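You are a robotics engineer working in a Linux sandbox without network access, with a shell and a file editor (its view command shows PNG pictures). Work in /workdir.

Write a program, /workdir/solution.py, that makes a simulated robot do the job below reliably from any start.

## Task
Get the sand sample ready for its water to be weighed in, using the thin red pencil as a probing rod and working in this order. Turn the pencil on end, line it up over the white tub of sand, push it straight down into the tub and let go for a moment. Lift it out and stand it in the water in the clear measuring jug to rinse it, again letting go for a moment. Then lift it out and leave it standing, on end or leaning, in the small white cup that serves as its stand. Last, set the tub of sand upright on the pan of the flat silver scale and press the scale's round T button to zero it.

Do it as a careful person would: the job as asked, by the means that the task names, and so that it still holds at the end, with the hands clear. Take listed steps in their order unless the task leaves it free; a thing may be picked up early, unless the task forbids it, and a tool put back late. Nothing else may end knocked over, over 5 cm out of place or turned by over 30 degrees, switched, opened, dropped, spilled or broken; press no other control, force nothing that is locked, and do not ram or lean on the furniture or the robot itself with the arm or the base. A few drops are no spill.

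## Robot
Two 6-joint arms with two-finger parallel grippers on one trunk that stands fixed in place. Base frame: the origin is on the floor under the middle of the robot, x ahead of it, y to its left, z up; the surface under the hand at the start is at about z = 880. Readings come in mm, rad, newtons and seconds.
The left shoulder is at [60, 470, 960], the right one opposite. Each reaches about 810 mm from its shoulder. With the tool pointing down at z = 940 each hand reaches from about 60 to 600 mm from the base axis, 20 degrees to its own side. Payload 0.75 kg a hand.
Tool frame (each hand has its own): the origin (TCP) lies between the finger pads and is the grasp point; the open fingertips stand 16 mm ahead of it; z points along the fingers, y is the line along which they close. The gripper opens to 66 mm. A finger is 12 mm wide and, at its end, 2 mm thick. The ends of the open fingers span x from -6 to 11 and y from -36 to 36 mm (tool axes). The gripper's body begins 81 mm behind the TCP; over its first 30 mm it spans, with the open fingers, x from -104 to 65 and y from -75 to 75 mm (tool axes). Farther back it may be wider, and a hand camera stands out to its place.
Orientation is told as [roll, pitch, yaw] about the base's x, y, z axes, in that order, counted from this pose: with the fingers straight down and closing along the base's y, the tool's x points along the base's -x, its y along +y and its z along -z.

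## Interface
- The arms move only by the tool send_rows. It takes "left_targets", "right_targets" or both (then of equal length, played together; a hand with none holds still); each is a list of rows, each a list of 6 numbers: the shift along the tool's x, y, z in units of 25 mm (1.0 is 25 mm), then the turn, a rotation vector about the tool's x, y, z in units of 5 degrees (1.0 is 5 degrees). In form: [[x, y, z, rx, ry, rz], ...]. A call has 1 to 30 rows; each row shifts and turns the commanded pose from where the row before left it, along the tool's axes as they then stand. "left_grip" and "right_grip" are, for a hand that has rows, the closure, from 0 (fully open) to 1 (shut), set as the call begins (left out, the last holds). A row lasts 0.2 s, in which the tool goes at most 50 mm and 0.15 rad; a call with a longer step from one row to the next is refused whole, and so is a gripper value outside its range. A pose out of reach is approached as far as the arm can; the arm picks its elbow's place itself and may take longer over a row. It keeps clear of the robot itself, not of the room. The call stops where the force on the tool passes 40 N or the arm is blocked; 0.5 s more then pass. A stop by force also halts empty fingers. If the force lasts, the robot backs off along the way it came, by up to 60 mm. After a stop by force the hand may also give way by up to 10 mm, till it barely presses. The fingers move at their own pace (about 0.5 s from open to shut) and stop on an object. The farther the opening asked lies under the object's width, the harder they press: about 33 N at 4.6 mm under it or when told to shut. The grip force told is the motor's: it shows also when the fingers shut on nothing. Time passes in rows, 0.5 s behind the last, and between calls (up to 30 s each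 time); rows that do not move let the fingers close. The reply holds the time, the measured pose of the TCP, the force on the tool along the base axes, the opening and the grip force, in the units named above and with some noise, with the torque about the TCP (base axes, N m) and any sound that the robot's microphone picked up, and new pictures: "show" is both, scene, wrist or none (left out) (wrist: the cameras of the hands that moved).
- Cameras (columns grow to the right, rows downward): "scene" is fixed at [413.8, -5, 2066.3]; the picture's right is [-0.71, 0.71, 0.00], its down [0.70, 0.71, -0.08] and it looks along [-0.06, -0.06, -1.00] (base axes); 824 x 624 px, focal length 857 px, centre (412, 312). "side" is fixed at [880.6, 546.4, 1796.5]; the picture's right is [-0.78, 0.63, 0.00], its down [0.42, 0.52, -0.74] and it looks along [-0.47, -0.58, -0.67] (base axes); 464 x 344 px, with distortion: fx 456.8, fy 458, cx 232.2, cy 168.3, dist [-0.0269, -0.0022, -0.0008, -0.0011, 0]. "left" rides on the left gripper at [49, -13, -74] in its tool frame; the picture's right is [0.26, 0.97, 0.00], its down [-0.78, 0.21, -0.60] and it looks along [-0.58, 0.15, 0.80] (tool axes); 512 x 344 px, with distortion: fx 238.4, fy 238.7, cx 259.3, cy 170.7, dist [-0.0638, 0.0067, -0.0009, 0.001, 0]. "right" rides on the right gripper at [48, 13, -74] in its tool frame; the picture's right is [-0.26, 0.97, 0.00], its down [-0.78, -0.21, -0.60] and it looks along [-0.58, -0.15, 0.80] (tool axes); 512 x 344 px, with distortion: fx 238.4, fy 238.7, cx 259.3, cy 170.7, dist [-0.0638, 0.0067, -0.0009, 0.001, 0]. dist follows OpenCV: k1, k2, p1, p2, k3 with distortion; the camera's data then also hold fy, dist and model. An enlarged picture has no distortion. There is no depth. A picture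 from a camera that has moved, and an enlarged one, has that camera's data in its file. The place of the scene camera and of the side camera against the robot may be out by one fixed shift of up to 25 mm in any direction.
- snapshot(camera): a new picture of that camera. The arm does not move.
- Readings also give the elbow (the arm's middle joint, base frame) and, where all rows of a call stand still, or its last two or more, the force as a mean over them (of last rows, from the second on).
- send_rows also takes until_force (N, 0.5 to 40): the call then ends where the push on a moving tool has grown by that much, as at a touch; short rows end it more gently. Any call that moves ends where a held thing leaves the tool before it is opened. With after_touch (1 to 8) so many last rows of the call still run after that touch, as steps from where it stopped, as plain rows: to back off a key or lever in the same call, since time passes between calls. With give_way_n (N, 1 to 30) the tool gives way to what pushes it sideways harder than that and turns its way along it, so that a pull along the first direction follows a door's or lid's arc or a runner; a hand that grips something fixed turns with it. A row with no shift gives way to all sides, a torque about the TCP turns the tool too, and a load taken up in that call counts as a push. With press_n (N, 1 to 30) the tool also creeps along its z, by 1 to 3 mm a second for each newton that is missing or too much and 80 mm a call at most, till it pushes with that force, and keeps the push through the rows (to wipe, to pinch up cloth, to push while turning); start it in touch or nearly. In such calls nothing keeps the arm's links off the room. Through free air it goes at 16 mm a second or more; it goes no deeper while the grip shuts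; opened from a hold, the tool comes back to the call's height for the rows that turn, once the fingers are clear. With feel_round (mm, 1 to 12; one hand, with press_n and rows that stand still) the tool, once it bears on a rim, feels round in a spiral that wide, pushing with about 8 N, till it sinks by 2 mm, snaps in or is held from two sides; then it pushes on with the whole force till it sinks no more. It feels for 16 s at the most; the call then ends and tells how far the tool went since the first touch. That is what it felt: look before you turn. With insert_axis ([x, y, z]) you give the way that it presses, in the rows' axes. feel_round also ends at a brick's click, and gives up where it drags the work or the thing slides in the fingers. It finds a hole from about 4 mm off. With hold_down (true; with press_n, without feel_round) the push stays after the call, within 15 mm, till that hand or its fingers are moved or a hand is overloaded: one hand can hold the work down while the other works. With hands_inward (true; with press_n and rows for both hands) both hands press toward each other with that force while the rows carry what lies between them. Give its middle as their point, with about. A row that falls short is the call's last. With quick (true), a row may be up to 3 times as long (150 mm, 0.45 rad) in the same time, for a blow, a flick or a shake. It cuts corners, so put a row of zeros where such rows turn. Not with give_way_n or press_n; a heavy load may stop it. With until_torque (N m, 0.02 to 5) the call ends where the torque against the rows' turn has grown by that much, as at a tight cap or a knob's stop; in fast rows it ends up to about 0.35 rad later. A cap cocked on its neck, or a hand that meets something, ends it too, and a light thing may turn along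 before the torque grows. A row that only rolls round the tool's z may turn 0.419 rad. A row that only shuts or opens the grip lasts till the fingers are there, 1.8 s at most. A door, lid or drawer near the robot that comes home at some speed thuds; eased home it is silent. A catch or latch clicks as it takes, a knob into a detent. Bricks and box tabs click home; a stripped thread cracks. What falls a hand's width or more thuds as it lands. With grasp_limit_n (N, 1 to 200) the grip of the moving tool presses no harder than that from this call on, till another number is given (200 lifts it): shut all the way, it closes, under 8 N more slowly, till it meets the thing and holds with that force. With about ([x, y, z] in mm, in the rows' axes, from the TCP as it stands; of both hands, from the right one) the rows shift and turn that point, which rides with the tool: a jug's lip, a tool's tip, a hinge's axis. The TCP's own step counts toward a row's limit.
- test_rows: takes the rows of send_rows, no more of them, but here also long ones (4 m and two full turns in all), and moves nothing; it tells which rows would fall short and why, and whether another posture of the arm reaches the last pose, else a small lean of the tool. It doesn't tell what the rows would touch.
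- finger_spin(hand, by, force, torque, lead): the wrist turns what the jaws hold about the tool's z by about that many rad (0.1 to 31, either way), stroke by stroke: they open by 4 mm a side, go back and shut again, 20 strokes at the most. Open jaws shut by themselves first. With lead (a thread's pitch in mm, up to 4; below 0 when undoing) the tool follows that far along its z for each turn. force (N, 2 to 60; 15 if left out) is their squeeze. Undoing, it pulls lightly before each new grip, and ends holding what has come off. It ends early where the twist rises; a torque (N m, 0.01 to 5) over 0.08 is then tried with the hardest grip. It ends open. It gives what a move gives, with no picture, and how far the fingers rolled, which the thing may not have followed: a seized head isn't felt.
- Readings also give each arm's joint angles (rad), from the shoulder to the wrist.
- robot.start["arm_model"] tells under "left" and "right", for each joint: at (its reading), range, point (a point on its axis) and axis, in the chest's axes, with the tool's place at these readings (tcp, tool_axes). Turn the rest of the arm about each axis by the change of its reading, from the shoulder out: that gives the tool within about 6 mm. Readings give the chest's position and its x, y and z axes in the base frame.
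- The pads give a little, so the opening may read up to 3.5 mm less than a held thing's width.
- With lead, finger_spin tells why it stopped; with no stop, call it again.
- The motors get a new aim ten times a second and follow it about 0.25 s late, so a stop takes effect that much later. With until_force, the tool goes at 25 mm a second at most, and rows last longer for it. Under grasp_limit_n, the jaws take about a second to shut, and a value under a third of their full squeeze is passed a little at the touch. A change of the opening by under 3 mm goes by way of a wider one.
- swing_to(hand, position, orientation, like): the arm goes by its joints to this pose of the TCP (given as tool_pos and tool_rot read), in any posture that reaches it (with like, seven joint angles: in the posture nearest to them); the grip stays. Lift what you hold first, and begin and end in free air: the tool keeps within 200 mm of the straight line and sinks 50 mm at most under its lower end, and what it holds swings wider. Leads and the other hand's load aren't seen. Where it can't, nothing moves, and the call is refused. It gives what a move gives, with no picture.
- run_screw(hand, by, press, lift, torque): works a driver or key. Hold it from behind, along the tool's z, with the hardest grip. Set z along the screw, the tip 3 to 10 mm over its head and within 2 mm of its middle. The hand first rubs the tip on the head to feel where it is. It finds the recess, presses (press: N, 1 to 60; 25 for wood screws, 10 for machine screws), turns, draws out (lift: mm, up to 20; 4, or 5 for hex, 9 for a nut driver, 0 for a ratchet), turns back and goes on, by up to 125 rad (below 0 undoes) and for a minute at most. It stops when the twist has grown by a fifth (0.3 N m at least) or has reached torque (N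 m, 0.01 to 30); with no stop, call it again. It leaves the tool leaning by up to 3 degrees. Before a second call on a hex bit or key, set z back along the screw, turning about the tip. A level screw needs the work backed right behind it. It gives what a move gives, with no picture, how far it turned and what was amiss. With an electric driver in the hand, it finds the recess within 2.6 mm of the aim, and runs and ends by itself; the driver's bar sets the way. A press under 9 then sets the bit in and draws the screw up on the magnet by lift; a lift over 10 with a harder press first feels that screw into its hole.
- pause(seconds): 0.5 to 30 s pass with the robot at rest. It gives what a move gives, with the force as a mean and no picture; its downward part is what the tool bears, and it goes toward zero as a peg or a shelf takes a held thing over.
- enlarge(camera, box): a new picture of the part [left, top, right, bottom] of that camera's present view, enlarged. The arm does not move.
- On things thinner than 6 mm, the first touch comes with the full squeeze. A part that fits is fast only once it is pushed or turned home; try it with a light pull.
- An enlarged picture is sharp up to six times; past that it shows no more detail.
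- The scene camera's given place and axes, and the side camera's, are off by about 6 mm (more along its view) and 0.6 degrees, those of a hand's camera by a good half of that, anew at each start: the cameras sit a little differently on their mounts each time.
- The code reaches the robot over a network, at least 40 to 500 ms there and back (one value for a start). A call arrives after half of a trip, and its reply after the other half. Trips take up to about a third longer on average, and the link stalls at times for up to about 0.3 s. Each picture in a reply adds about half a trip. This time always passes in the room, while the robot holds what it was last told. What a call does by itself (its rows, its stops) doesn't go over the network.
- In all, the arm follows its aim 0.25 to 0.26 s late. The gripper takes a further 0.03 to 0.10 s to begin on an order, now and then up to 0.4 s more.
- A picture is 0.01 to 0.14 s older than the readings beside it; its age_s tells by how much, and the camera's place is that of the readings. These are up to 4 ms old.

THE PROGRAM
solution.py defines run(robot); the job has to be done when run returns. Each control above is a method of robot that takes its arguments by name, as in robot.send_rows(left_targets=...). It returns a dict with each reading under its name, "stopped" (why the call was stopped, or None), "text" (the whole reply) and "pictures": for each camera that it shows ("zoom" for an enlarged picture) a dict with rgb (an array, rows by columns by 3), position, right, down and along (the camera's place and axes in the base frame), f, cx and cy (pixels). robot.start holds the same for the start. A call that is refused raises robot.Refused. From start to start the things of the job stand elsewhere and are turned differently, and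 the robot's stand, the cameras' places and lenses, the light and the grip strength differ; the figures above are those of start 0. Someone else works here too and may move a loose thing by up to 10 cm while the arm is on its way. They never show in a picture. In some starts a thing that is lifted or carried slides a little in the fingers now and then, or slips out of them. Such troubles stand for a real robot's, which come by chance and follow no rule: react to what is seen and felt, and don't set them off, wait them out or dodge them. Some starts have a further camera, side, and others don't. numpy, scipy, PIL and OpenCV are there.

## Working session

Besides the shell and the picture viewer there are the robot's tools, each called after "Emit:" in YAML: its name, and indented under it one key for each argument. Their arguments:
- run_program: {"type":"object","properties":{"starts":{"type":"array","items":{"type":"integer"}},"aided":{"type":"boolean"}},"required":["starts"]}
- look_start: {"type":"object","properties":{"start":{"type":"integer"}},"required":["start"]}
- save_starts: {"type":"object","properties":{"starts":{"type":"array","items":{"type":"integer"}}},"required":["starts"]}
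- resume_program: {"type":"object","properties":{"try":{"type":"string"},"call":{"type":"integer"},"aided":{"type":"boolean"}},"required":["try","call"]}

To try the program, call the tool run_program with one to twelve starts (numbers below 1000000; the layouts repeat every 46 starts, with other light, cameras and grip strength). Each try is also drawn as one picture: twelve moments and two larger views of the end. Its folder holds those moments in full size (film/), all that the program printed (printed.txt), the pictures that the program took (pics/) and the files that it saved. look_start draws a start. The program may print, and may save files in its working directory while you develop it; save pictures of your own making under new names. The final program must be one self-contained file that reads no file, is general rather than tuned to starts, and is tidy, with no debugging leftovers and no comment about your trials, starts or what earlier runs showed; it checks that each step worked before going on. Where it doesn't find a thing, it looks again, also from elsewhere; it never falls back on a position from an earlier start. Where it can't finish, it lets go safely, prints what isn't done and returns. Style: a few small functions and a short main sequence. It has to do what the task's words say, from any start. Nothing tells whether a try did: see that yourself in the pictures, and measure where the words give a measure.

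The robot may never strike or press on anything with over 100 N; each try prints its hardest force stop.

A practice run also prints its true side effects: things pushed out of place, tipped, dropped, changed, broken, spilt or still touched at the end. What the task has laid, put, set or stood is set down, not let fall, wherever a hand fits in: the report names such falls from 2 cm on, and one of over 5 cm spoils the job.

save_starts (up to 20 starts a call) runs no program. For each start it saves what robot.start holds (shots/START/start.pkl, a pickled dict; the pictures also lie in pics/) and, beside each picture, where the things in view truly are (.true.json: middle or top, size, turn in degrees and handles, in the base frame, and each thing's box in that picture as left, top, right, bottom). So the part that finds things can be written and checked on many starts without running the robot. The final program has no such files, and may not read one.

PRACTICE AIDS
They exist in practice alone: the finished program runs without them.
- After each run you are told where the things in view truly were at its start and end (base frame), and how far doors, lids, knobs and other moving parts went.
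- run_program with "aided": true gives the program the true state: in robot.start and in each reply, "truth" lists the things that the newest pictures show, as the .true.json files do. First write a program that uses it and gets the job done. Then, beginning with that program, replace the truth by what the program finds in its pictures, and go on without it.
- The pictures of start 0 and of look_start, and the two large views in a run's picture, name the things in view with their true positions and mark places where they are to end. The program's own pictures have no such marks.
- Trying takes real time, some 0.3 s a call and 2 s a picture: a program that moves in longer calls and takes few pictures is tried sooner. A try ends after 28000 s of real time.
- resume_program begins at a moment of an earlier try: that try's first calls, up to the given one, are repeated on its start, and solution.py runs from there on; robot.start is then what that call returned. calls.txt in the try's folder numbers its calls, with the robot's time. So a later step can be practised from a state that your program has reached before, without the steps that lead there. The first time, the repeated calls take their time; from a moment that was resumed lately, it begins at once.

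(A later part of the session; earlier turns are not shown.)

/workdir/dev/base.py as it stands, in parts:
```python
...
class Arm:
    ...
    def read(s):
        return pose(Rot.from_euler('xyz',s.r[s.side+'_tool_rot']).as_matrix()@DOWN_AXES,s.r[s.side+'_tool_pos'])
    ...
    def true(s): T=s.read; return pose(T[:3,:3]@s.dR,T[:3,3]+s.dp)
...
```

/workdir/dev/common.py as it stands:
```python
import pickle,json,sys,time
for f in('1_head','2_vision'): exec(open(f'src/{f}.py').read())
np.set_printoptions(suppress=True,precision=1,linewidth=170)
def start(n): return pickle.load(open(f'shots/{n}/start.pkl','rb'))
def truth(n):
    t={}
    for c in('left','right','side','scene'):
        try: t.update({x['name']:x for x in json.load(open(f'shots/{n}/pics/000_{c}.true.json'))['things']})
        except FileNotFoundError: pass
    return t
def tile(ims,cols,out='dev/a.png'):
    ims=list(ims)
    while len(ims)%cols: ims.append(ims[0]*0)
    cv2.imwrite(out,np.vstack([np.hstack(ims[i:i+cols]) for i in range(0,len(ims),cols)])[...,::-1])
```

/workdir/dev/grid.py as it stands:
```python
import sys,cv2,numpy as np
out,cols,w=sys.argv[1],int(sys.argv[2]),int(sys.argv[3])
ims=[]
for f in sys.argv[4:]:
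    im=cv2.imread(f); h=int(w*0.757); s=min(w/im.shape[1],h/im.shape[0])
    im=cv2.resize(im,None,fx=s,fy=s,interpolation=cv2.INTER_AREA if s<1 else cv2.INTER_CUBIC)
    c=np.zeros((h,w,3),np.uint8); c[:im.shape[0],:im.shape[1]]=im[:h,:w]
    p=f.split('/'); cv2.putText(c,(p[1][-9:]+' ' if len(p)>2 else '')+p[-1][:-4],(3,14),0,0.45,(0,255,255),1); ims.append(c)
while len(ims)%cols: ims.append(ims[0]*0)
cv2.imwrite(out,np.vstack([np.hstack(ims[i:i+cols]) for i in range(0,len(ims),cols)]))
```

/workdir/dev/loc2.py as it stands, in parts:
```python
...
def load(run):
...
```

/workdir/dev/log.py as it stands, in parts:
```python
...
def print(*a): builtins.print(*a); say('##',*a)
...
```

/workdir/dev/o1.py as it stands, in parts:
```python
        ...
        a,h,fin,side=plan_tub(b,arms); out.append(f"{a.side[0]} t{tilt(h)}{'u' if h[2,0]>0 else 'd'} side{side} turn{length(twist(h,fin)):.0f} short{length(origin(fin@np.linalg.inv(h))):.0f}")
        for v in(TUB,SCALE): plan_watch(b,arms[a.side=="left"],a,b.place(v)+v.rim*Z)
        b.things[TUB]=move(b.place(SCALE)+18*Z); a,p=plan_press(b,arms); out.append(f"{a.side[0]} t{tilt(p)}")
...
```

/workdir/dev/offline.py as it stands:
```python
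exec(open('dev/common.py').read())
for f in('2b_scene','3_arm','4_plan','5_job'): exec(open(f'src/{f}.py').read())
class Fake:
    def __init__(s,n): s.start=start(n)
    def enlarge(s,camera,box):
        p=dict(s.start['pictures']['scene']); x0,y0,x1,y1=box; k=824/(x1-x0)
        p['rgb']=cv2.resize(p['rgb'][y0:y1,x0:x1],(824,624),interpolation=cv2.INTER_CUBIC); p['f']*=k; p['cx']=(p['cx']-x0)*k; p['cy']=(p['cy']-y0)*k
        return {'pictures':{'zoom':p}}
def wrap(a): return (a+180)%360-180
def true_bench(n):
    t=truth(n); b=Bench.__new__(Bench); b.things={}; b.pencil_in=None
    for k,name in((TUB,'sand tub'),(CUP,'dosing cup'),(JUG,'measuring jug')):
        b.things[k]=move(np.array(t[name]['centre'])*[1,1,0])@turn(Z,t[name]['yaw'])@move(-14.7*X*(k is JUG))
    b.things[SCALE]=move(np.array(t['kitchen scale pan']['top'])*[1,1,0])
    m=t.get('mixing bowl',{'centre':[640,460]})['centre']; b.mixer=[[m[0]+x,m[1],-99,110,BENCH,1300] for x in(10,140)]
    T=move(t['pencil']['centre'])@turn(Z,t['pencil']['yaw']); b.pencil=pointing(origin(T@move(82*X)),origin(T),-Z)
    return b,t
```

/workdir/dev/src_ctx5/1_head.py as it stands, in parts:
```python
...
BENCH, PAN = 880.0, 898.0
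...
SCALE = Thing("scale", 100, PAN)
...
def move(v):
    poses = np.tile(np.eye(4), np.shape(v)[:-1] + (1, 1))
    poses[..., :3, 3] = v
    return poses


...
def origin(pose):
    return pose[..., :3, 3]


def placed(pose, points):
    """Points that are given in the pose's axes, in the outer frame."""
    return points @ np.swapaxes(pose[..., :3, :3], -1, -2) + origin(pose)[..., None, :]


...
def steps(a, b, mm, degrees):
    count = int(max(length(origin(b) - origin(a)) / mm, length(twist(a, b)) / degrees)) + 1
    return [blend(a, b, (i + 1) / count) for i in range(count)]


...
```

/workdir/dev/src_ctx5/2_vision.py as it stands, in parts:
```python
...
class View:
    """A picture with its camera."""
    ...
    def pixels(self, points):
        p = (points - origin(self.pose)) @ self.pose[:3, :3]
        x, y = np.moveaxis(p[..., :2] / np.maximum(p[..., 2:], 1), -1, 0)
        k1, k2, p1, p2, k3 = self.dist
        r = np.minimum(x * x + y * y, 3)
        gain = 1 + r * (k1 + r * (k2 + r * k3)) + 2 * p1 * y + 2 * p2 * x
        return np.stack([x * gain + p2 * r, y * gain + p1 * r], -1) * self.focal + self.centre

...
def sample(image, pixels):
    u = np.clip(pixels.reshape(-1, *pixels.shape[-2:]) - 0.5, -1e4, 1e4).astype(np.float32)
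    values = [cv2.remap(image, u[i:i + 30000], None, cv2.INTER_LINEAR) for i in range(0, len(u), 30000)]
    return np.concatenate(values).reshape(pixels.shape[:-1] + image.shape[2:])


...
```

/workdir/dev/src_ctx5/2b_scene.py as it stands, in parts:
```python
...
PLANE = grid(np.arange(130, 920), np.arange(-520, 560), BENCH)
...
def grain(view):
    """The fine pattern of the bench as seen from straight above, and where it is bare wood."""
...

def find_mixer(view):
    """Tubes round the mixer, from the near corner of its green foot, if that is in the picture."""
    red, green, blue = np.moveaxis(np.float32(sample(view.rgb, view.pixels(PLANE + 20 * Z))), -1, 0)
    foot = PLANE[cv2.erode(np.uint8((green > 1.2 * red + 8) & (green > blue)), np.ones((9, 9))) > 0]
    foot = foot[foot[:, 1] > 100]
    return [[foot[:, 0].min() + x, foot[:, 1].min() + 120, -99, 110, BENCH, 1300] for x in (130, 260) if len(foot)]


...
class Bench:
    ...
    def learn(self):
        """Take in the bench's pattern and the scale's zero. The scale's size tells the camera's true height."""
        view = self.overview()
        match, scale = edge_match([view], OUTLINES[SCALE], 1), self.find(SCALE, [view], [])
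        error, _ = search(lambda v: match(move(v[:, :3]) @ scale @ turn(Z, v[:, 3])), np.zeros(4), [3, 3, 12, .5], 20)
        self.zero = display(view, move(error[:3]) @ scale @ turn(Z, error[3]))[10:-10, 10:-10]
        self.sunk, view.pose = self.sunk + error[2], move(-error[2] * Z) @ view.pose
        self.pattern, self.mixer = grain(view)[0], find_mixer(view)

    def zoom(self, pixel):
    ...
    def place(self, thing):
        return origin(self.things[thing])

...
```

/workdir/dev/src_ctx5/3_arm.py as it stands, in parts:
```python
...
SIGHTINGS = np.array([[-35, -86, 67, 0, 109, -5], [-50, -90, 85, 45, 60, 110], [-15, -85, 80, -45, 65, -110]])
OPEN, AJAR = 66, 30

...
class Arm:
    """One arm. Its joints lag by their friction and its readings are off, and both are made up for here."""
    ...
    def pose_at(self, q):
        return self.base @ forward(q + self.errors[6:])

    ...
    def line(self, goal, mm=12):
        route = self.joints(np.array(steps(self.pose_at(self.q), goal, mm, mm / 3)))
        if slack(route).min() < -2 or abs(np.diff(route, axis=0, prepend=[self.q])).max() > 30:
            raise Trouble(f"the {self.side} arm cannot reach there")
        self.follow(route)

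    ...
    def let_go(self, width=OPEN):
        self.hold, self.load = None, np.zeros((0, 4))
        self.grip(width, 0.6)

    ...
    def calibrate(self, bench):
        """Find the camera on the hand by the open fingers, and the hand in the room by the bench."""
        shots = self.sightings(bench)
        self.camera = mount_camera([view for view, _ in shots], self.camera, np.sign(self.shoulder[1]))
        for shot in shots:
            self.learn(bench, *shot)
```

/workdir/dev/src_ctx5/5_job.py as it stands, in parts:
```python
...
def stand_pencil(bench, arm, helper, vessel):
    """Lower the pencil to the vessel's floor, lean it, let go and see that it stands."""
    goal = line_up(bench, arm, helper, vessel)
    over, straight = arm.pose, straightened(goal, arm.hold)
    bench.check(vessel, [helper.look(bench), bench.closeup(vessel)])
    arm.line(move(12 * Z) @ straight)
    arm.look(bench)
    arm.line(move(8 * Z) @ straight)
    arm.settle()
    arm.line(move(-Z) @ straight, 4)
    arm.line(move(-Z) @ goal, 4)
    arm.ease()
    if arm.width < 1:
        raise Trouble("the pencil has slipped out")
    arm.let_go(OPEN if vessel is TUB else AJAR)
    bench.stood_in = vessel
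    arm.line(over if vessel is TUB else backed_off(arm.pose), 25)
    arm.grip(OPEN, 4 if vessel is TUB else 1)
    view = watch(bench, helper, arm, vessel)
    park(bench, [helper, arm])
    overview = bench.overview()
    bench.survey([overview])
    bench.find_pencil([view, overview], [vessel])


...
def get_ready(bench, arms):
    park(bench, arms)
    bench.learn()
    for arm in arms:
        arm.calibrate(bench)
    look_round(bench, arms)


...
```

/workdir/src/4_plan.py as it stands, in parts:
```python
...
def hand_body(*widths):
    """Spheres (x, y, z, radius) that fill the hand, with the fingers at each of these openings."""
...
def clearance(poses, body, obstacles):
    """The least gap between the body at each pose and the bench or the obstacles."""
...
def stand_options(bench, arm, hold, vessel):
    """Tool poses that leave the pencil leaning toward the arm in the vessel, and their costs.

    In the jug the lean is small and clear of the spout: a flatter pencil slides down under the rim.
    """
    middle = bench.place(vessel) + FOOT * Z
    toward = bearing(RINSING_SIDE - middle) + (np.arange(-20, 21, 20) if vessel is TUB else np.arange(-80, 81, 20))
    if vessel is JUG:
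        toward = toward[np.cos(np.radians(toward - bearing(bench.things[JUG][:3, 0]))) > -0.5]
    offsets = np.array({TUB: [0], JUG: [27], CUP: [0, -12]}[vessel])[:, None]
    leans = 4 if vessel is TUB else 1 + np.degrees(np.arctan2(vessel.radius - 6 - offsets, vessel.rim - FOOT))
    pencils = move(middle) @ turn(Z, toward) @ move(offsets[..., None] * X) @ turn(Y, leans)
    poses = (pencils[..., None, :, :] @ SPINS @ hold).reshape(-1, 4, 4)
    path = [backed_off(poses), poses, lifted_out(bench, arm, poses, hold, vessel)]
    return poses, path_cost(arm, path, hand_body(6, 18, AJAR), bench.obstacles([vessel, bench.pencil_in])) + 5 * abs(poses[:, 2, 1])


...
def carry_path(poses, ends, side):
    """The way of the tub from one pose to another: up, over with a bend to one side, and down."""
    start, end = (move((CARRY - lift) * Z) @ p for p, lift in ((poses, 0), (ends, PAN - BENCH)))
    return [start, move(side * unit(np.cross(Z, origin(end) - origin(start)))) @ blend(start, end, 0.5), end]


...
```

View /workdir/runs/026_start13/film.png

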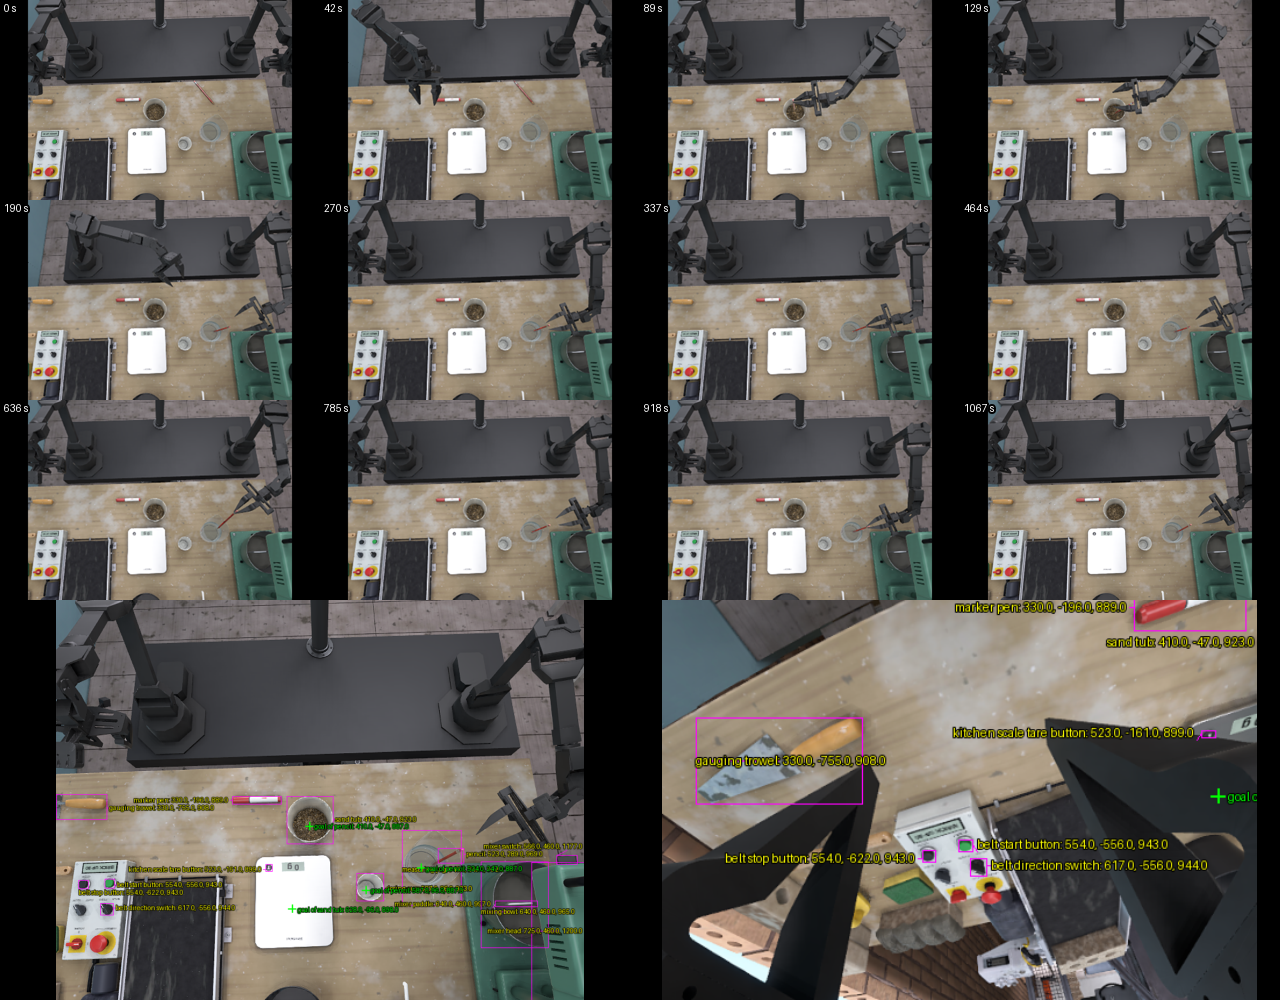

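```bash
cd /workdir; cat > dev/t.py <<'E'
exec(open('dev/offline.py').read())
import glob,json
seen=set()
for f in glob.glob('shots/13/pics/*.true.json'):
    d=json.load(open(f)); 
    for x in (d if isinstance(d,list) else d['things']):
        if 'mix' in x['name'] and x['name'] not in seen: seen.add(x['name']); print({k:v for k,v in x.items() if k!='box'})
for n in range(46):
    f=Fake(n); t=truth(n); m=find_mixer(View(f.start['pictures']['scene']))
    print(n,np.round(m[0][:2]) if m else None,t.get('mixing bowl',{}).get('centre'),t['measuring jug']['centre'][:2],end=' | ')
f=Fake(13); a=Arm(f,'left'); T=a.pose_at(np.array([1,-65,83,-66,70,-80.])); T=move(np.array([503.9,355.6,1081.1])-origin(T))@T
B=hand_body(30); P=placed(T,B[:,:3]); print(); print(T.round(2))
for p,b in zip(P,B):
    if b[3]>15: print(b,p.round())
E
python3 dev/t.py; grep survey runs/026_start13/out.txt | head -1
```

```text
{'name': 'mixer switch', 'centre': [566.0, 460.0, 1157.0], 'handles': [[561.0, 460.0, 1157.0]], 'moves': 'turns', 'axis': [1.0, 0.0, 0.0], 'pivot': [575.0, 460.0, 1157.0], 'now': -60.0, 'shut_open': [-60.0, 60.0]}
{'name': 'mixer paddle', 'centre': [640.0, 460.0, 977.0], 'moves': 'turns', 'axis': [0.0, 0.0, 1.0], 'pivot': [640.0, 460.0, 1080.0], 'now': -0.0, 'shut_open': [0.0, 360.0]}
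{'name': 'mixing bowl', 'centre': [640.0, 460.0, 965.0], 'size': [188.0, 183.0, 125.0], 'yaw': -90.0, 'tilt': 0, 'foot_top_z': [902.0, 1027.0]}
{'name': 'mixer head', 'centre': [725.0, 460.0, 1180.0], 'handles': [[610.0, 460.0, 1275.0]], 'moves': 'slides', 'axis': [0.0, 0.0, 1.0], 'now': 0.0, 'shut_open': [0.0, 170.0]}
0 [664. 353.] [640.0, 360.0, 965.0] [506.0, 158.0] | 1 [713. 400.] [690.0, 410.0, 965.0] [615.0, 214.0] | 2 [672. 453.] [640.0, 460.0, 965.0] [580.0, 221.0] | 3 [664. 484.] [640.0, 460.0, 965.0] [583.0, 249.0] | 4 [729. 431.] [690.0, 410.0, 965.0] [608.0, 216.0] | 5 [728. 423.] [690.0, 410.0, 965.0] [569.0, 200.0] | 6 [723. 473.] None [570.0, 290.0] | 7 [731. 533.] [690.0, 510.0, 965.0] [613.0, 278.0] | 8 [658. 473.] [640.0, 460.0, 965.0] [610.0, 144.0] | 9 [683. 475.] None [693.0, 214.0] | 10 [738. 402.] [690.0, 410.0, 965.0] [621.0, 137.0] | 11 [646. 466.] [640.0, 460.0, 965.0] [557.0, 249.0] | 12 [647. 433.] [640.0, 410.0, 965.0] [660.0, 163.0] | 13 [660. 492.] [640.0, 460.0, 965.0] [543.0, 234.0] | 14 [644. 439.] [640.0, 410.0, 965.0] [621.0, 176.0] | 15 [645. 464.] [640.0, 460.0, 965.0] [526.0, 213.0] | 16 [662. 468.] [640.0, 460.0, 965.0] [523.0, 247.0] | 17 [673. 475.] [640.0, 460.0, 965.0] [571.0, 261.0] | 18 [647. 484.] [640.0, 460.0, 965.0] [606.0, 235.0] | 19 [678. 523.] [640.0, 510.0, 965.0] [651.0, 318.0] | 20 [734. 424.] [690.0, 410.0, 965.0] [543.0, 203.0] | 21 [660. 374.] [640.0, 360.0, 965.0] [657.0, 137.0] | 22 [715. 423.] [690.0, 410.0, 965.0] [695.0, 179.0] | 23 [673. 515.] [640.0, 510.0, 965.0] [617.0, 267.0] | 24 None [640.0, 460.0, 965.0] [700.0, 168.0] | 25 [659. 410.] [640.0, 410.0, 965.0] [578.0, 203.0] | 26 [776. 458.] None [683.0, 214.0] | 27 None [640.0, 460.0, 965.0] [576.0, 151.0] | 28 [703. 472.] [690.0, 460.0, 965.0] [684.0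, 170.0] | 29 [703. 484.] [690.0, 460.0, 965.0] [636.0, 222.0] | 30 None [640.0, 360.0, 965.0] [487.0, 98.0] | 31 [656. 473.] [640.0, 460.0, 965.0] [588.0, 203.0] | 32 [657. 463.] [640.0, 460.0, 965.0] [565.0, 223.0] | 33 [730. 414.] [690.0, 410.0, 965.0] [538.0, 201.0] | 34 None [640.0, 410.0, 965.0] [604.0, 121.0] | 35 [674. 354.] [640.0, 360.0, 965.0] [583.0, 133.0] | 36 [678. 484.] [640.0, 460.0, 965.0] [538.0, 232.0] | 37 [700. 471.] [690.0, 460.0, 965.0] [580.0, 228.0] | 38 [671. 358.] [640.0, 360.0, 965.0] [705.0, 134.0] | 39 [678. 399.] [640.0, 410.0, 965.0] [597.0, 172.0] | 40 [642. 522.] None [561.0, 280.0] | 41 [668. 528.] [640.0, 510.0, 965.0] [634.0, 265.0] | 42 [679. 412.] [640.0, 410.0, 965.0] [582.0, 229.0] | 43 [689. 417.] [690.0, 410.0, 965.0] [558.0, 178.0] | 44 [716. 457.] [690.0, 460.0, 965.0] [568.0, 259.0] | 45 [714. 441.] [690.0, 410.0, 965.0] [639.0, 73.0] | 
[[   0.1   -1.     0.2  503.9]
 [  -0.5   -0.2   -0.8  355.6]
 [   0.9    0.    -0.5 1081.1]
 [   0.     0.     0.     1. ]]
[-16. -60. -96.  20.] [ 539.  460. 1112.]
[-16. -36. -96.  20.] [ 515.  454. 1112.]
[-16. -12. -96.  20.] [ 492.  448. 1112.]
[-16.  12. -96.  20.] [ 469.  442. 1112.]
[-16.  36. -96.  20.] [ 446.  436. 1112.]
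[-16.  60. -96.  20.] [ 423.  430. 1112.]
[ 16. -60. -96.  20.] [ 543.  446. 1140.]
[ 16. -36. -96.  20.] [ 519.  440. 1140.]
[ 16. -12. -96.  20.] [ 496.  433. 1140.]
[ 16.  12. -96.  20.] [ 473.  427. 1140.]
[ 16.  36. -96.  20.] [ 450.  421. 1140.]
[ 16.  60. -96.  20.] [ 427.  415. 1141.]
[ -72.    0. -110.   32.] [ 471.  482. 1069.]
[ -92.    0. -110.   32.] [ 468.  491. 1051.]
[ -85.    0. -130.   32.] [ 465.  505. 1067.]
[ 53. -13. -89.  19.] [ 503.  411. 1170.]
[ 53.  13. -89.  19.] [ 478.  404. 1170.]
[   0.    0. -130.   52.] [ 475.  467. 1142.]
[   0.    0. -165.   52.] [ 467.  497. 1159.]
[   0.    0. -200.   52.] [ 459.  527. 1175.]
[26 59s] survey scale[618.  -82.6   0. ] tub[398.9 -34.4   0. ] cup[576.5 110.3   0. ] jug[519.3 250.6   0. ] jugyaw -14 -14.0 sunk -7.1
```

View /workdir/runs/026_start13/film/06_337s.png

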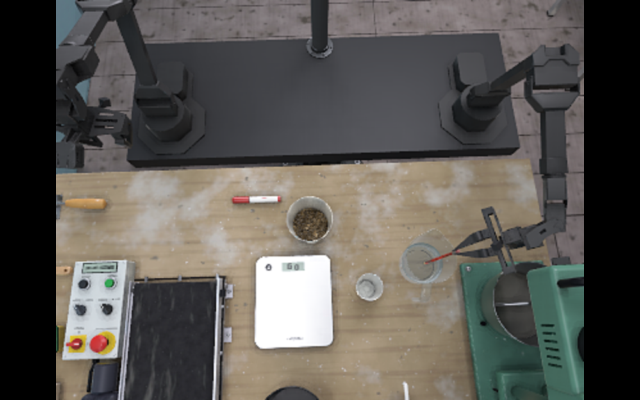

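```bash
cd /workdir; python3 dev/grid.py dev/a.png 4 400 $(for n in 24 27 30 34 26 6 9 40; do echo shots/$n/pics/000_scene.png; done) $(for n in 24 27 30 34; do echo shots/$n/pics/000_left.png; done)
```

```text
(no output)
```

View /workdir/dev/a.png

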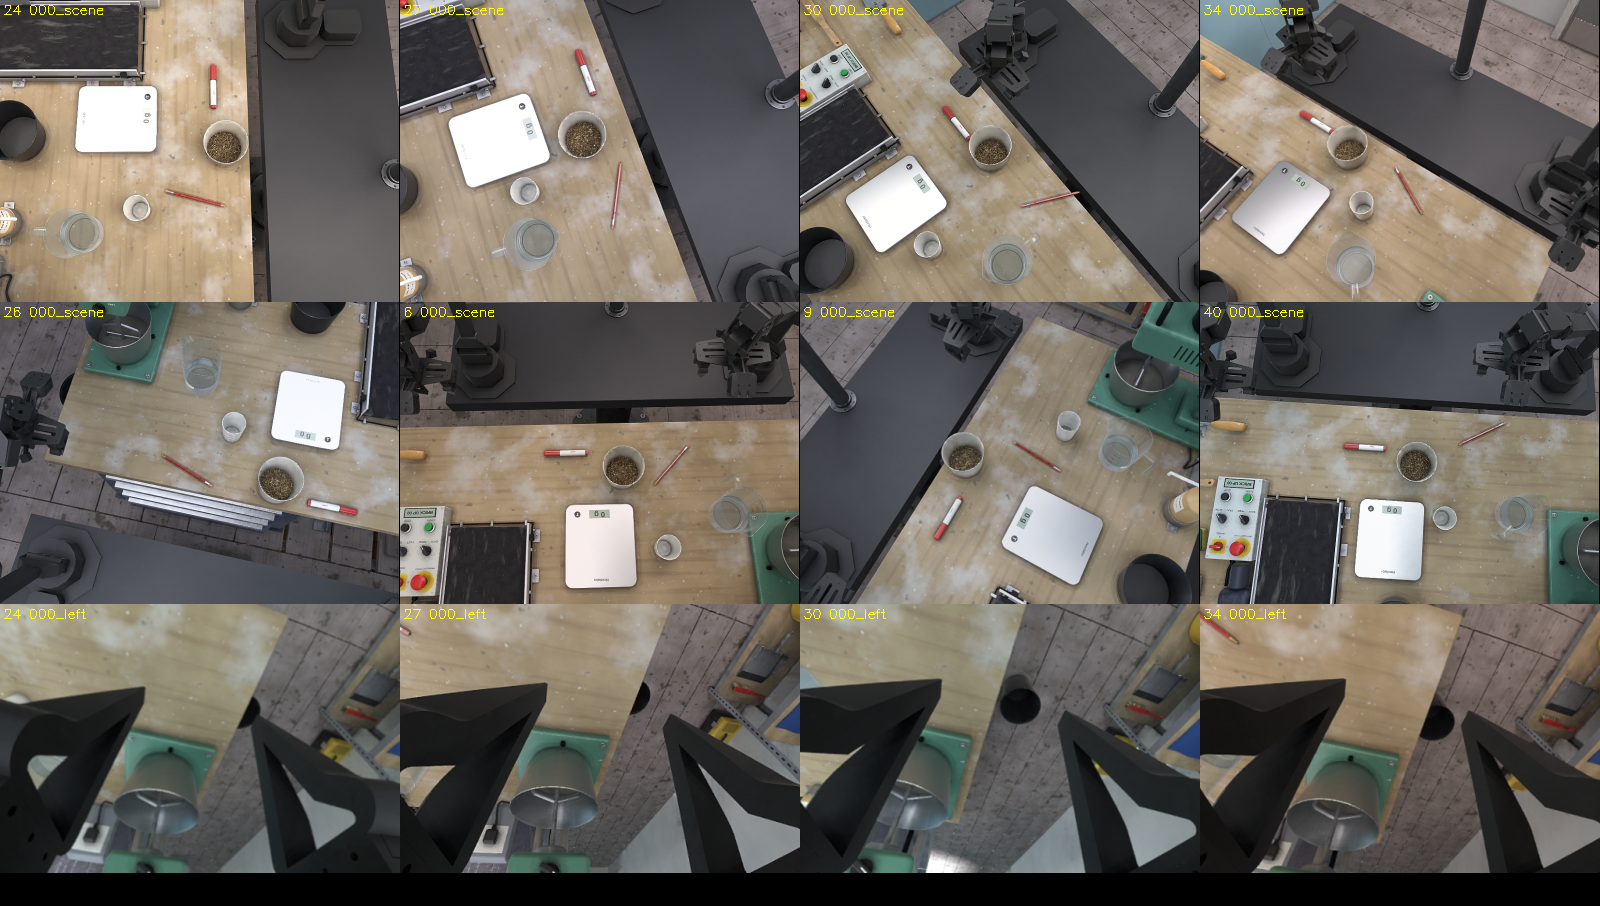

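```bash
cd /workdir; cat dev/common.py; cat > dev/t.py <<'E'
exec(open('dev/offline.py').read())
import glob,json
S={}
for n in range(46):
    t=truth(n)
    if 'mixing bowl' not in t: continue
    m=np.array(t['mixing bowl']['centre'])*[1,1,0]
    for k,x in t.items():
        if 'centre' in x: S.setdefault(k,[]).append((np.array(x['centre'])-m,x.get('size'),x.get('yaw'),x.get('foot_top_z')))
for k,v in S.items():
    c=np.array([x[0] for x in v]); print(k,len(v),c.min(0),c.max(0),*v[0][1:])
E
python3 dev/t.py; python3 dev/grid.py dev/a.png 3 464 $(ls shots/{0,1,2,3,4,5,6,7,8,9,10,11,12}/pics/000_side.png 2>/dev/null | head -6)
```

```text
import pickle,json,sys,time
for f in('1_head','2_vision'): exec(open(f'src/{f}.py').read())
np.set_printoptions(suppress=True,precision=1,linewidth=170)
def start(n): return pickle.load(open(f'shots/{n}/start.pkl','rb'))
def truth(n):
    t={}
    for c in('left','right','side','scene'):
        try: t.update({x['name']:x for x in json.load(open(f'shots/{n}/pics/000_{c}.true.json'))['things']})
        except FileNotFoundError: pass
    return t
def tile(ims,cols,out='dev/a.png'):
    ims=list(ims)
    while len(ims)%cols: ims.append(ims[0]*0)
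    cv2.imwrite(out,np.vstack([np.hstack(ims[i:i+cols]) for i in range(0,len(ims),cols)])[...,::-1])
pencil 42 [-399. -419.  884.] [-216. -160.  884.] [172.0, 8.0, 8.0] -2.0 [879.0, 888.0]
sand tub 42 [-362. -562.  923.] [-175. -400.  923.] [120.0, 117.0, 85.0] -163.0 [880.0, 965.0]
measuring jug 42 [-153. -337.  952.] [  65. -181.  952.] [173.0, 120.0, 145.0] -153.0 [880.0, 1025.0]
dosing cup 42 [-239. -438.  923.] [  -1. -293.  923.] [66.0, 64.0, 85.0] 71.0 [880.0, 965.0]
kitchen scale tare button 42 [-207. -691.  899.] [ -58. -613.  899.] None None None
mixer switch 42 [ -74.    0. 1157.] [ -74.    0. 1157.] None None None
marker pen 42 [-400. -726.  889.] [-251. -648.  889.] [135.0, 20.0, 18.0] -90.0 [880.0, 898.0]
mixer paddle 42 [  0.   0. 977.] [  0.   0. 977.] None None None
mixing bowl 42 [  0.   0. 965.] [  0.   0. 965.] [188.0, 183.0, 125.0] -90.0 [902.0, 1027.0]
mixer head 28 [  85.    0. 1180.] [  85.    0. 1180.] None None None
gauging trowel 37 [ -310. -1215.   908.] [ -310. -1215.   908.] [280.0, 72.0, 53.0] -90.0 [854.0, 962.0]
belt start button 37 [  -86. -1016.   943.] [  -86. -1016.   943.] None None None
belt stop button 36 [  -86. -1082.   943.] [  -86. -1082.   943.] None None None
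belt direction switch 37 [  -23. -1016.   944.] [  -23. -1016.   944.] None None None
belt speed switch 24 [  -23. -1082.   944.] [  -23. -1082.   944.] None None None
kitchen scale 2 [ -70. -590.  889.] [ -30. -552.  889.] [200.0, 230.0, 18.0] -90.0 [880.0, 898.0]
```

View /workdir/dev/a.png

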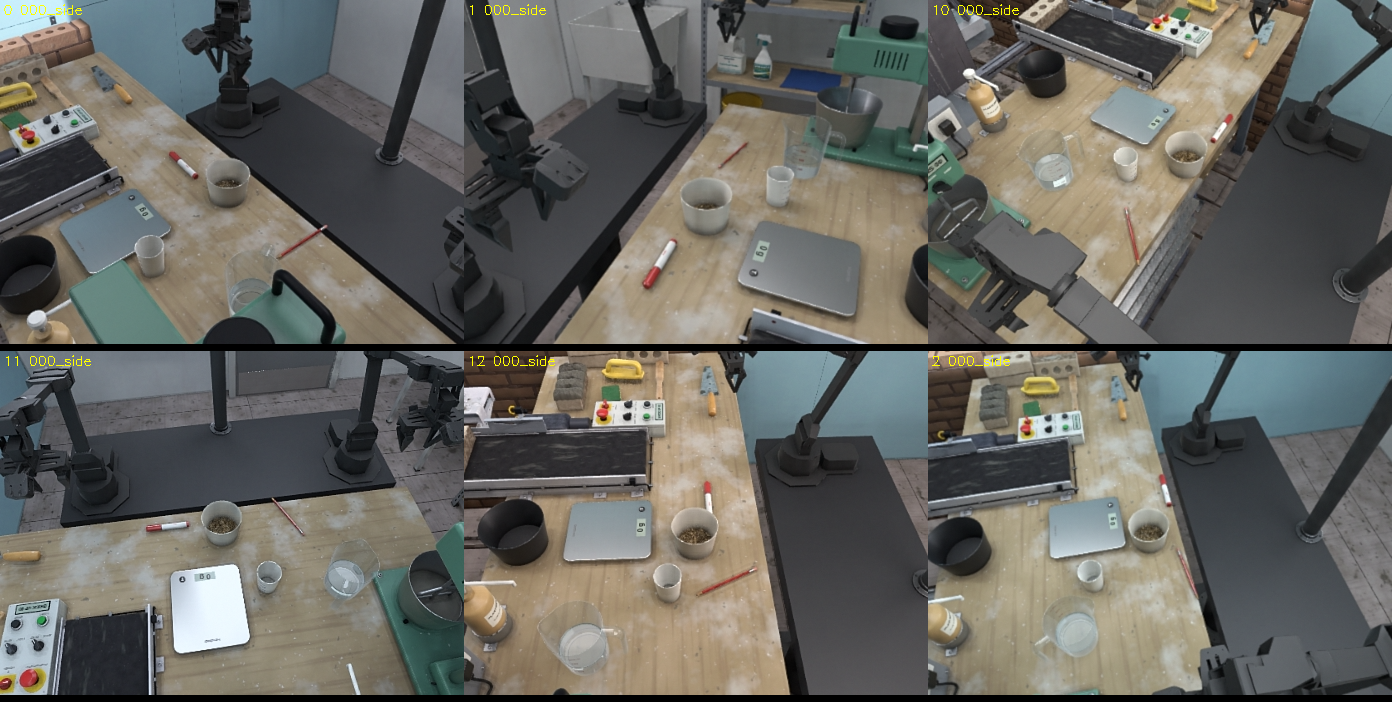

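```bash
cd /workdir
python3 - <<'E'
def sub(f,a,b):
    s=open(f).read(); assert s.count(a)==1,(f,a,s.count(a)); open(f,'w').write(s.replace(a,b))
sub('src/4_plan.py','''    In the jug the lean is small and clear of the spout: a flatter pencil slides down under the rim.
''','''    It stays just short of the rim, as it would spring away if it were pressed there. In the jug
    the lean is small and clear of the spout: a flatter pencil slides down under the rim.
''')
sub('src/4_plan.py','JUG: [27]','JUG: [19]')
sub('src/4_plan.py','1 + np.degrees(np.arctan2(vessel.radius - 6 - offsets','np.degrees(np.arctan2(vessel.radius - 9 - offsets')
sub('src/5_job.py','''    arm.line(move(-Z) @ straight, 4)
    arm.line(move(-Z) @ goal, 4)
''','''    arm.line(straight, 4)
    arm.line(goal, 4)
''')
sub('src/5_job.py','''    arm.let_go(OPEN if vessel is TUB else AJAR)
''','''    for width in [OPEN] if vessel is TUB else [LOOSE, AJAR]:
        arm.let_go(width)
''')
sub('src/3_arm.py','OPEN, AJAR = 66, 30','OPEN, AJAR, LOOSE = 66, 30, 11')
sub('src/2b_scene.py','''def find_mixer(view):
    """Tubes round the mixer, from the near corner of its green foot, if that is in the picture."""
    red, green, blue = np.moveaxis(np.float32(sample(view.rgb, view.pixels(PLANE + 20 * Z))), -1, 0)
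    foot = PLANE[cv2.erode(np.uint8((green > 1.2 * red + 8) & (green > blue)), np.ones((9, 9))) > 0]
    foot = foot[foot[:, 1] > 100]
    return [[foot[:, 0].min() + x, foot[:, 1].min() + 120, -99, 110, BENCH, 1300] for x in (130, 260) if len(foot)]
''','''def find_mixer(views):
    """Tubes round the mixer, from the near corner of its green foot, if that is to be seen."""
    red, green, blue = np.moveaxis(np.float32([sample(v.rgb, v.pixels(PLANE + 20 * Z)) for v in views]), -1, 0)
    painted = ((green > 1.2 * red + 8) & (green > blue)).any(0) & (PLANE[..., 1] > 100)
    x, y, _ = PLANE[cv2.erode(np.uint8(painted), np.ones((9, 9))) > 0].T
    return [[x.min() + back, y[x < x.min() + 40].min() + 105, -99, 115, BENCH, 1320] for back in (105, 235) if len(x)]
''')
sub('src/2b_scene.py','''        self.pattern, self.mixer = grain(view)[0], find_mixer(view)
''','''        self.pattern = grain(view)[0]
        return view
''')
sub('src/2b_scene.py','''        """Take in the bench's pattern and the scale's zero. The scale's size tells the camera's true height."""''',
'''        """Take in the bench's pattern and the scale's zero from an overview, whose height the scale's size tells."""''')
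sub('src/3_arm.py','''        for shot in shots:
            self.learn(bench, *shot)
''','''        return [self.learn(bench, *shot) for shot in shots]
''')
sub('src/5_job.py','''    bench.learn()
    for arm in arms:
        arm.calibrate(bench)
''','''    bench.mixer = find_mixer([bench.learn(), *arms[0].calibrate(bench)])
    arms[1].calibrate(bench)
''')
sub('dev/offline.py',"m=t.get('mixing bowl',{'centre':[640,460]})['centre']; b.mixer=[[m[0]+x,m[1],-99,110,BENCH,1300] for x in(10,140)]",
"m=b.bowl=t.get('mixing bowl',{'centre':{6:[690,460],9:[690,460],26:[740,460],40:[640,510]}.get(n%46)})['centre']; b.mixer=[[m[0]+x,m[1]-5,-99,115,BENCH,1320] for x in(0,130)]")
E
ls runs/025_start22/pics | head -20; cat runs/025_start22/pics/$(ls runs/025_start22/pics | grep left.json | head -1)
```

```text
000_left.json
000_left.png
000_right.json
000_right.png
000_scene.json
000_scene.png
000_side.json
000_side.png
003_zoom.json
003_zoom.png
004_zoom.json
004_zoom.png
005_zoom.json
005_zoom.png
006_zoom.json
006_zoom.png
009_left.json
009_left.png
013_left.json
013_left.png
{"position": [252.6, 457.7, 1231.4], "right": [-0.2544, 0.9671, 0.0008], "down": [0.7817, 0.2052, 0.5888], "along": [0.5693, 0.1505, -0.8082], "f": 238.4, "cx": 259.3, "cy": 170.7, "fy": 238.7, "dist": [-0.0638, 0.0067, -0.0009, 0.001, 0], "model": "radial", "age_s": 0.023}
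```

```bash
cd /workdir; diff -r dev/src_ctx5 src | grep -c '^>' ; cat > dev/t.py <<'E'
exec(open('dev/offline.py').read())
import glob,json
def load(f):
    p=json.load(open(f)); p['rgb']=cv2.imread(f[:-4]+'png')[...,::-1].copy(); return View(p)
for d in sorted(glob.glob('runs/02[1235]_*')):
    n=int(d.split('start')[1]); b,t=true_bench(n)
    L=[load(f) for f in sorted(glob.glob(d+'/pics/*_left.json'))[1:4]]; S=load(d+'/pics/000_scene.json')
    e=lambda vs:(lambda m:np.round(np.subtract(m[0][:2],b.bowl[:2])) if m else None)(find_mixer(vs))
    print(n,'scene',e([S]),'left',e(L),'all',e([S]+L),[e([v]) for v in L])
E
python3 dev/t.py
```

```text
22
1 scene [ -2. -24.] left [-33.  13.] all [-33. -24.] [array([-26.,  13.]), array([-33., 114.]), array([-33., 113.])]
2 scene [  7. -22.] left [-42.  -2.] all [-42.  -2.] [array([-38.,  -2.]), array([-42.,  10.]), array([-42.,   9.])]
30 scene None left [-28.   0.] all [-28.   0.] [array([-28.,   2.]), array([-25.,   0.]), array([-25.,   0.])]
9 scene [-32.   1.] left [-58.  -6.] all [-58.  -6.] [array([-58.,  -6.]), array([-48.,  24.]), array([-48.,  24.])]
2 scene [  7. -22.] left [-39. -15.] all [-39. -15.] [array([-39.,  -4.]), array([-31.,  25.]), array([-15., -15.])]
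10 scene [ 23. -22.] left [-31.   0.] all [-31.   0.] [array([-31.,   0.]), array([-28.,  22.]), None]
11 scene [-19.  -9.] left [-30.  -2.] all [-30.  -9.] [array([-30.,  61.]), array([-21.,  44.]), array([ 3., -4.])]
12 scene [-18.   9.] left [-15. -12.] all [-18. -12.] [array([-15.,  -8.]), array([-10., -12.]), array([-6., -2.])]
3 scene [-1. 29.] left [-33. -13.] all [-33. -13.] [array([-30.,  -7.]), array([-33., -11.]), array([-21., -13.])]
4 scene [14.  8.] left [-21.   7.] all [-21.   7.] [array([-21.,   7.]), array([-10.,  14.]), array([252., -17.])]
5 scene [13. -1.] left [-49. -11.] all [-49. -11.] [array([-49.,  19.]), array([-33.,  38.]), array([-30., -11.])]
6 scene [ 8. 39.] left [ 0. -1.] all [ 0. -1.] [array([  0., 140.]), array([ 5., -1.]), array([131.,  29.])]
8 scene [-7. -2.] left [-2. -3.] all [-7. -5.] [array([12.,  6.]), array([ 2., -6.]), array([-2., 10.])]
13 scene [-5. 19.] left [-24. -19.] all [-24. -19.] [array([-24., -19.]), array([-21.,  -7.]), array([-16., -14.])]
14 scene [-21.  14.] left [-31. -21.] all [-31. -21.] [array([-31., -14.]), array([-27., -21.]), array([-17., -12.])]
15 scene [-20. -11.] left [-15. -13.] all [-20. -13.] [array([-15., -13.]), array([-4., 51.]), array([ 0., -5.])]
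16 scene [-3. -7.] left [6. 8.] all [-3. -7.] [array([  6., 115.]), array([14.,  9.]), array([7., 8.])]
17 scene [8. 6.] left [-31.  -9.] all [-31.  -9.] [array([-31.,  -9.]), array([-26.,  41.]), array([-11.,  -5.])]
18 scene [-18.   9.] left [ -2. -16.] all [-18.  -5.] [array([ -2., -16.]), array([ 9., 21.]), array([114.,  -8.])]
19 scene [13. -2.] left [ -1. -13.] all [ -1. -13.] [array([-1., 41.]), array([  0., -13.]), array([ 7., -2.])]
20 scene [19.  9.] left [-12.   2.] all [-12.   2.] [array([-12.,   2.]), array([ 9., 16.]), None]
21 scene [-5. -1.] left [-23. -21.] all [-23. -21.] [array([-18.,   2.]), array([-23., -21.]), array([-15.,  -7.])]
22 scene [0. 2.] left [ -3. -17.] all [ -3. -17.] [array([ 1., -8.]), array([  2., -17.]), array([-3.,  7.])]
```

```bash
cd /workdir; python3 - <<'E'
s=open('dev/o1.py').read()
s=s.replace("        for v in(TUB,SCALE)","""        fx=[[b.bowl[0]-130+150+d,b.bowl[1]-745-150,-99,150,BENCH,950] for d in(-40,0,80,160)]; mk=t['marker pen']['centre']; mk=[[mk[0],mk[1]+d,-99,11,BENCH,899] for d in range(-60,61,15)]
        pth=[move(b.place(TUB))@h]+carry_path(move(b.place(TUB))@h,move(b.place(SCALE)+18*Z)@fin,side)+[move(b.place(SCALE)+18*Z)@fin]
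        pth=np.array([p for u,w in zip(pth,pth[1:]) for p in steps(u,w,15,5)]); out.append('belt%.0f mark%.0f low%.0f'%(clearance(pth,hand_body(48)[54:],np.array(fx)-[0,0,0,0,0,0]).min(),clearance(pth,hand_body(48),mk).min(),(placed(pth,hand_body(48)[54:,:3])[...,2]-hand_body(48)[54:,3]).min()))
        for v in(TUB,SCALE)""")
open('dev/o1.py','w').write(s)
E
(python3 dev/o1.py "range(0,23)" > dev/o1a.txt &  python3 dev/o1.py "range(23,46)" > dev/o1b.txt; wait); cat dev/o1a.txt dev/o1b.txt | sed 's/ c[0-9.]* / /g; s/ | /|/g'
```

```text
0 l al78u s141 t11>81|l al45u s159 t78>58|l al60u s159 t63>77|r t35u side0 turn0 short0|belt88 mark68 low972|r t9 4s
1 l al78u s141 t11>81|l al45u s159 t77>56|l al45u s159 t46>62|r t45u side0 turn20 short24|belt72 mark59 low946|r t20 3s
2 l al90d s140 t0>93|l al45u s159 t78>57|l al29u s160 t43>46|r t21u side0 turn0 short0|belt110 mark73 low1007|r t9 6s
3 l al78u s141 t11>81|l al45u s159 t78>58|l al45u s159 t58>61|r t35u side0 turn0 short0|belt98 mark73 low972|r t9 6s
4 l al78u s141 t11>81|l al45u s159 t77>58|l al45u s159 t58>61|r t45u side0 turn10 short0|belt72 mark72 low946|r t9 3s
5 l al78u s141 t11>81|l al45u s159 t77>58|l al45u s159 t58>62|r t35u side0 turn0 short0|belt98 mark65 low972|r t9 5s
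6 l al78u s141 t11>81|l al45u s159 t77>57|l al45u s159 t48>61|r t55u side0 turn10 short24|belt46 mark46 low920|r t29 2s
7 l al78u s141 t11>81|l al45u s159 t77>58|l al45u s159 t58>60|r t45u side0 turn10 short24|belt58 mark72 low946|r t20 3s
8 l al78u s141 t11>81|l al45u s159 t78>58|l al45u s159 t58>62|r t35u side0 turn0 short0|belt97 mark65 low972|r t9 4s
9 l al102d s139 t11>105|l al45u s159 t78>46|l al45u s159 t46>62|r t45u side0 turn0 short12|belt72 mark58 low946|r t20 3s
10 l al90d s140 t0>93|l al45u s159 t77>58|l al45u s159 t58>62|r t35u side0 turn0 short0|belt98 mark67 low972|r t9 5s
11 l al78u s141 t11>81|l al45u s159 t77>58|l al45u s159 t58>62|r t35u side0 turn0 short0|belt98 mark63 low972|r t9 5s
12 r al78u s141 t11>74|l al60u s159 t75>73|l al45u s159 t57>62|r t45u side0 turn10 short0|belt67 mark57 low946|r t20 3s
13 l al78u s141 t11>81|l al45u s159 t77>35|l al45u s159 t55>62|r t45u side0 turn10 short12|belt72 mark72 low946|r t20 3s
14 l al78u s141 t11>81|l al45u s159 t77>46|l al45u s159 t46>69|r t35u side0 turn0 short0|belt76 mark51 low972|r t9 4s
15 l al78u s141 t11>81|l al45u s159 t43>58|l al29u s160 t43>54|r t35u side-60 turn0 short0|belt98 mark73 low972|r t9 4s
16 l al90u s140 t0>93|l al45u s159 t63>58|l al45u s159 t58>62|r t35u side0 turn0 short0|belt98 mark73 low972|r t9 5s
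17 l al78u s141 t11>81|l al45u s159 t49>58|l al45u s159 t58>62|r t35u side0 turn0 short0|belt90 mark58 low972|r t9 4s
18 l al78u s141 t11>81|l al45u s159 t77>58|l al45u s159 t58>62|r t35u side0 turn10 short0|belt68 mark53 low972|r t9 4s
19 l al78u s141 t11>81|l al45u s159 t77>58|l al45u s159 t58>62|r t55u side0 turn10 short24|belt35 mark46 low920|r t29 2s
20 r al78u s141 t11>74|l al45u s159 t77>57|l al45u s159 t57>61|r t35u side0 turn0 short0|belt98 mark71 low972|r t9 5s
21 l al102d s139 t12>105|l al45u s159 t77>58|l al60u s159 t73>76|r t35u side0 turn10 short0|belt98 mark58 low972|r t9 4s
22 l al78u s141 t11>81|l al45u s159 t77>52|l al60u s159 t72>76|r t45u side0 turn10 short24|belt72 mark72 low946|r t20 3s
23 l al78u s141 t11>81|l al45u s159 t43>58|l al45u s159 t58>62|r t45u side0 turn10 short24|belt71 mark55 low946|r t30 3s
24 l al102d s139 t12>105|l al45u s159 t77>48|l al60u s159 t63>77|r t35u side0 turn0 short0|belt71 mark67 low972|r t9 4s
25 l al78d s141 t11>81|l al45u s159 t77>58|l al45u s159 t58>62|r t35u side0 turn0 short0|belt98 mark55 low972|r t9 6s
26 l al78u s141 t11>81|l al45u s159 t77>57|l al45u s159 t57>62|r t45u side0 turn10 short12|belt72 mark58 low946|r t20 3s
27 l al78u s141 t11>81|l al45u s159 t77>46|l al45u s159 t46>62|r t35u side0 turn0 short0|belt91 mark73 low972|r t9 4s
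28 l al78u s141 t11>81|l al45u s159 t77>48|l al45u s159 t57>62|r t55u side0 turn0 short24|belt46 mark46 low920|r t30 2s
29 l al78u s141 t11>81|l al45u s159 t77>58|l al45u s159 t58>62|r t35u side0 turn0 short0|belt98 mark73 low972|r t9 4s
30 l al90u s140 t0>92|l al45u s159 t78>57|l al60u s159 t58>76|r t35u side0 turn0 short0|belt88 mark55 low972|r t9 4s
31 l al78d s141 t11>81|l al45u s159 t49>58|l al45u s159 t58>62|r t35u side0 turn0 short0|belt98 mark73 low972|r t9 4s
32 l al78u s141 t11>81|l al45u s159 t77>58|l al45u s159 t58>62|r t35u side0 turn0 short0|belt98 mark73 low972|r t9 6s
33 l al78u s141 t11>81|l al45u s159 t77>58|l al45u s159 t58>69|r t35u side0 turn10 short0|belt98 mark60 low972|r t9 5s
34 r al78u s141 t11>74|l al45u s159 t77>58|l al45u s159 t58>62|r t35u side0 turn0 short0|belt98 mark54 low972|r t9 5s
35 l al78u s141 t11>81|l al45u s159 t77>58|l al45u s159 t58>69|r t35u side0 turn0 short0|belt98 mark63 low972|r t9 4s
36 l al78u s141 t11>81|l al45u s159 t78>58|l al45u s159 t58>62|r t35u side0 turn0 short0|belt98 mark73 low972|r t9 5s
37 l al78u s141 t11>81|l al45u s159 t49>58|l al45u s159 t58>61|r t35u side0 turn0 short0|belt98 mark68 low972|r t9 4s
38 l al78u s141 t11>81|l al60u s159 t90>72|l al60u s159 t72>76|r t45u side0 turn20 short0|belt66 mark63 low946|r t20 3s
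39 l al78u s141 t11>81|l al45u s159 t77>58|l al45u s159 t58>61|r t35u side0 turn0 short0|belt98 mark63 low972|r t9 5s
40 l al78u s141 t11>81|l al45u s159 t77>58|l al45u s159 t58>62|r t45u side0 turn0 short24|belt54 mark71 low946|r t30 2s
41 l al78u s141 t11>81|l al45u s159 t77>55|l al45u s159 t54>62|r t55u side0 turn10 short24|belt34 mark46 low920|r t29 1s
42 l al78u s141 t11>81|l al45u s159 t77>44|l al45u s159 t44>62|r t35u side0 turn0 short0|belt98 mark73 low972|r t9 4s
43 l al102u s149 t11>103|l al45u s159 t77>58|l al45u s159 t58>46|r t35u side0 turn10 short0|belt97 mark73 low972|r t9 3s
44 l al78u s141 t11>81|l al45u s159 t77>58|l al45u s159 t58>50|r t45u side0 turn10 short0|belt72 mark50 low946|r t20 3s
45 l al78u s141 t11>81|l al45u s159 t78>52|l al45u s159 t57>60|r t35u side-60 turn0 short0|belt95 mark73 low972|r t9 4s
```

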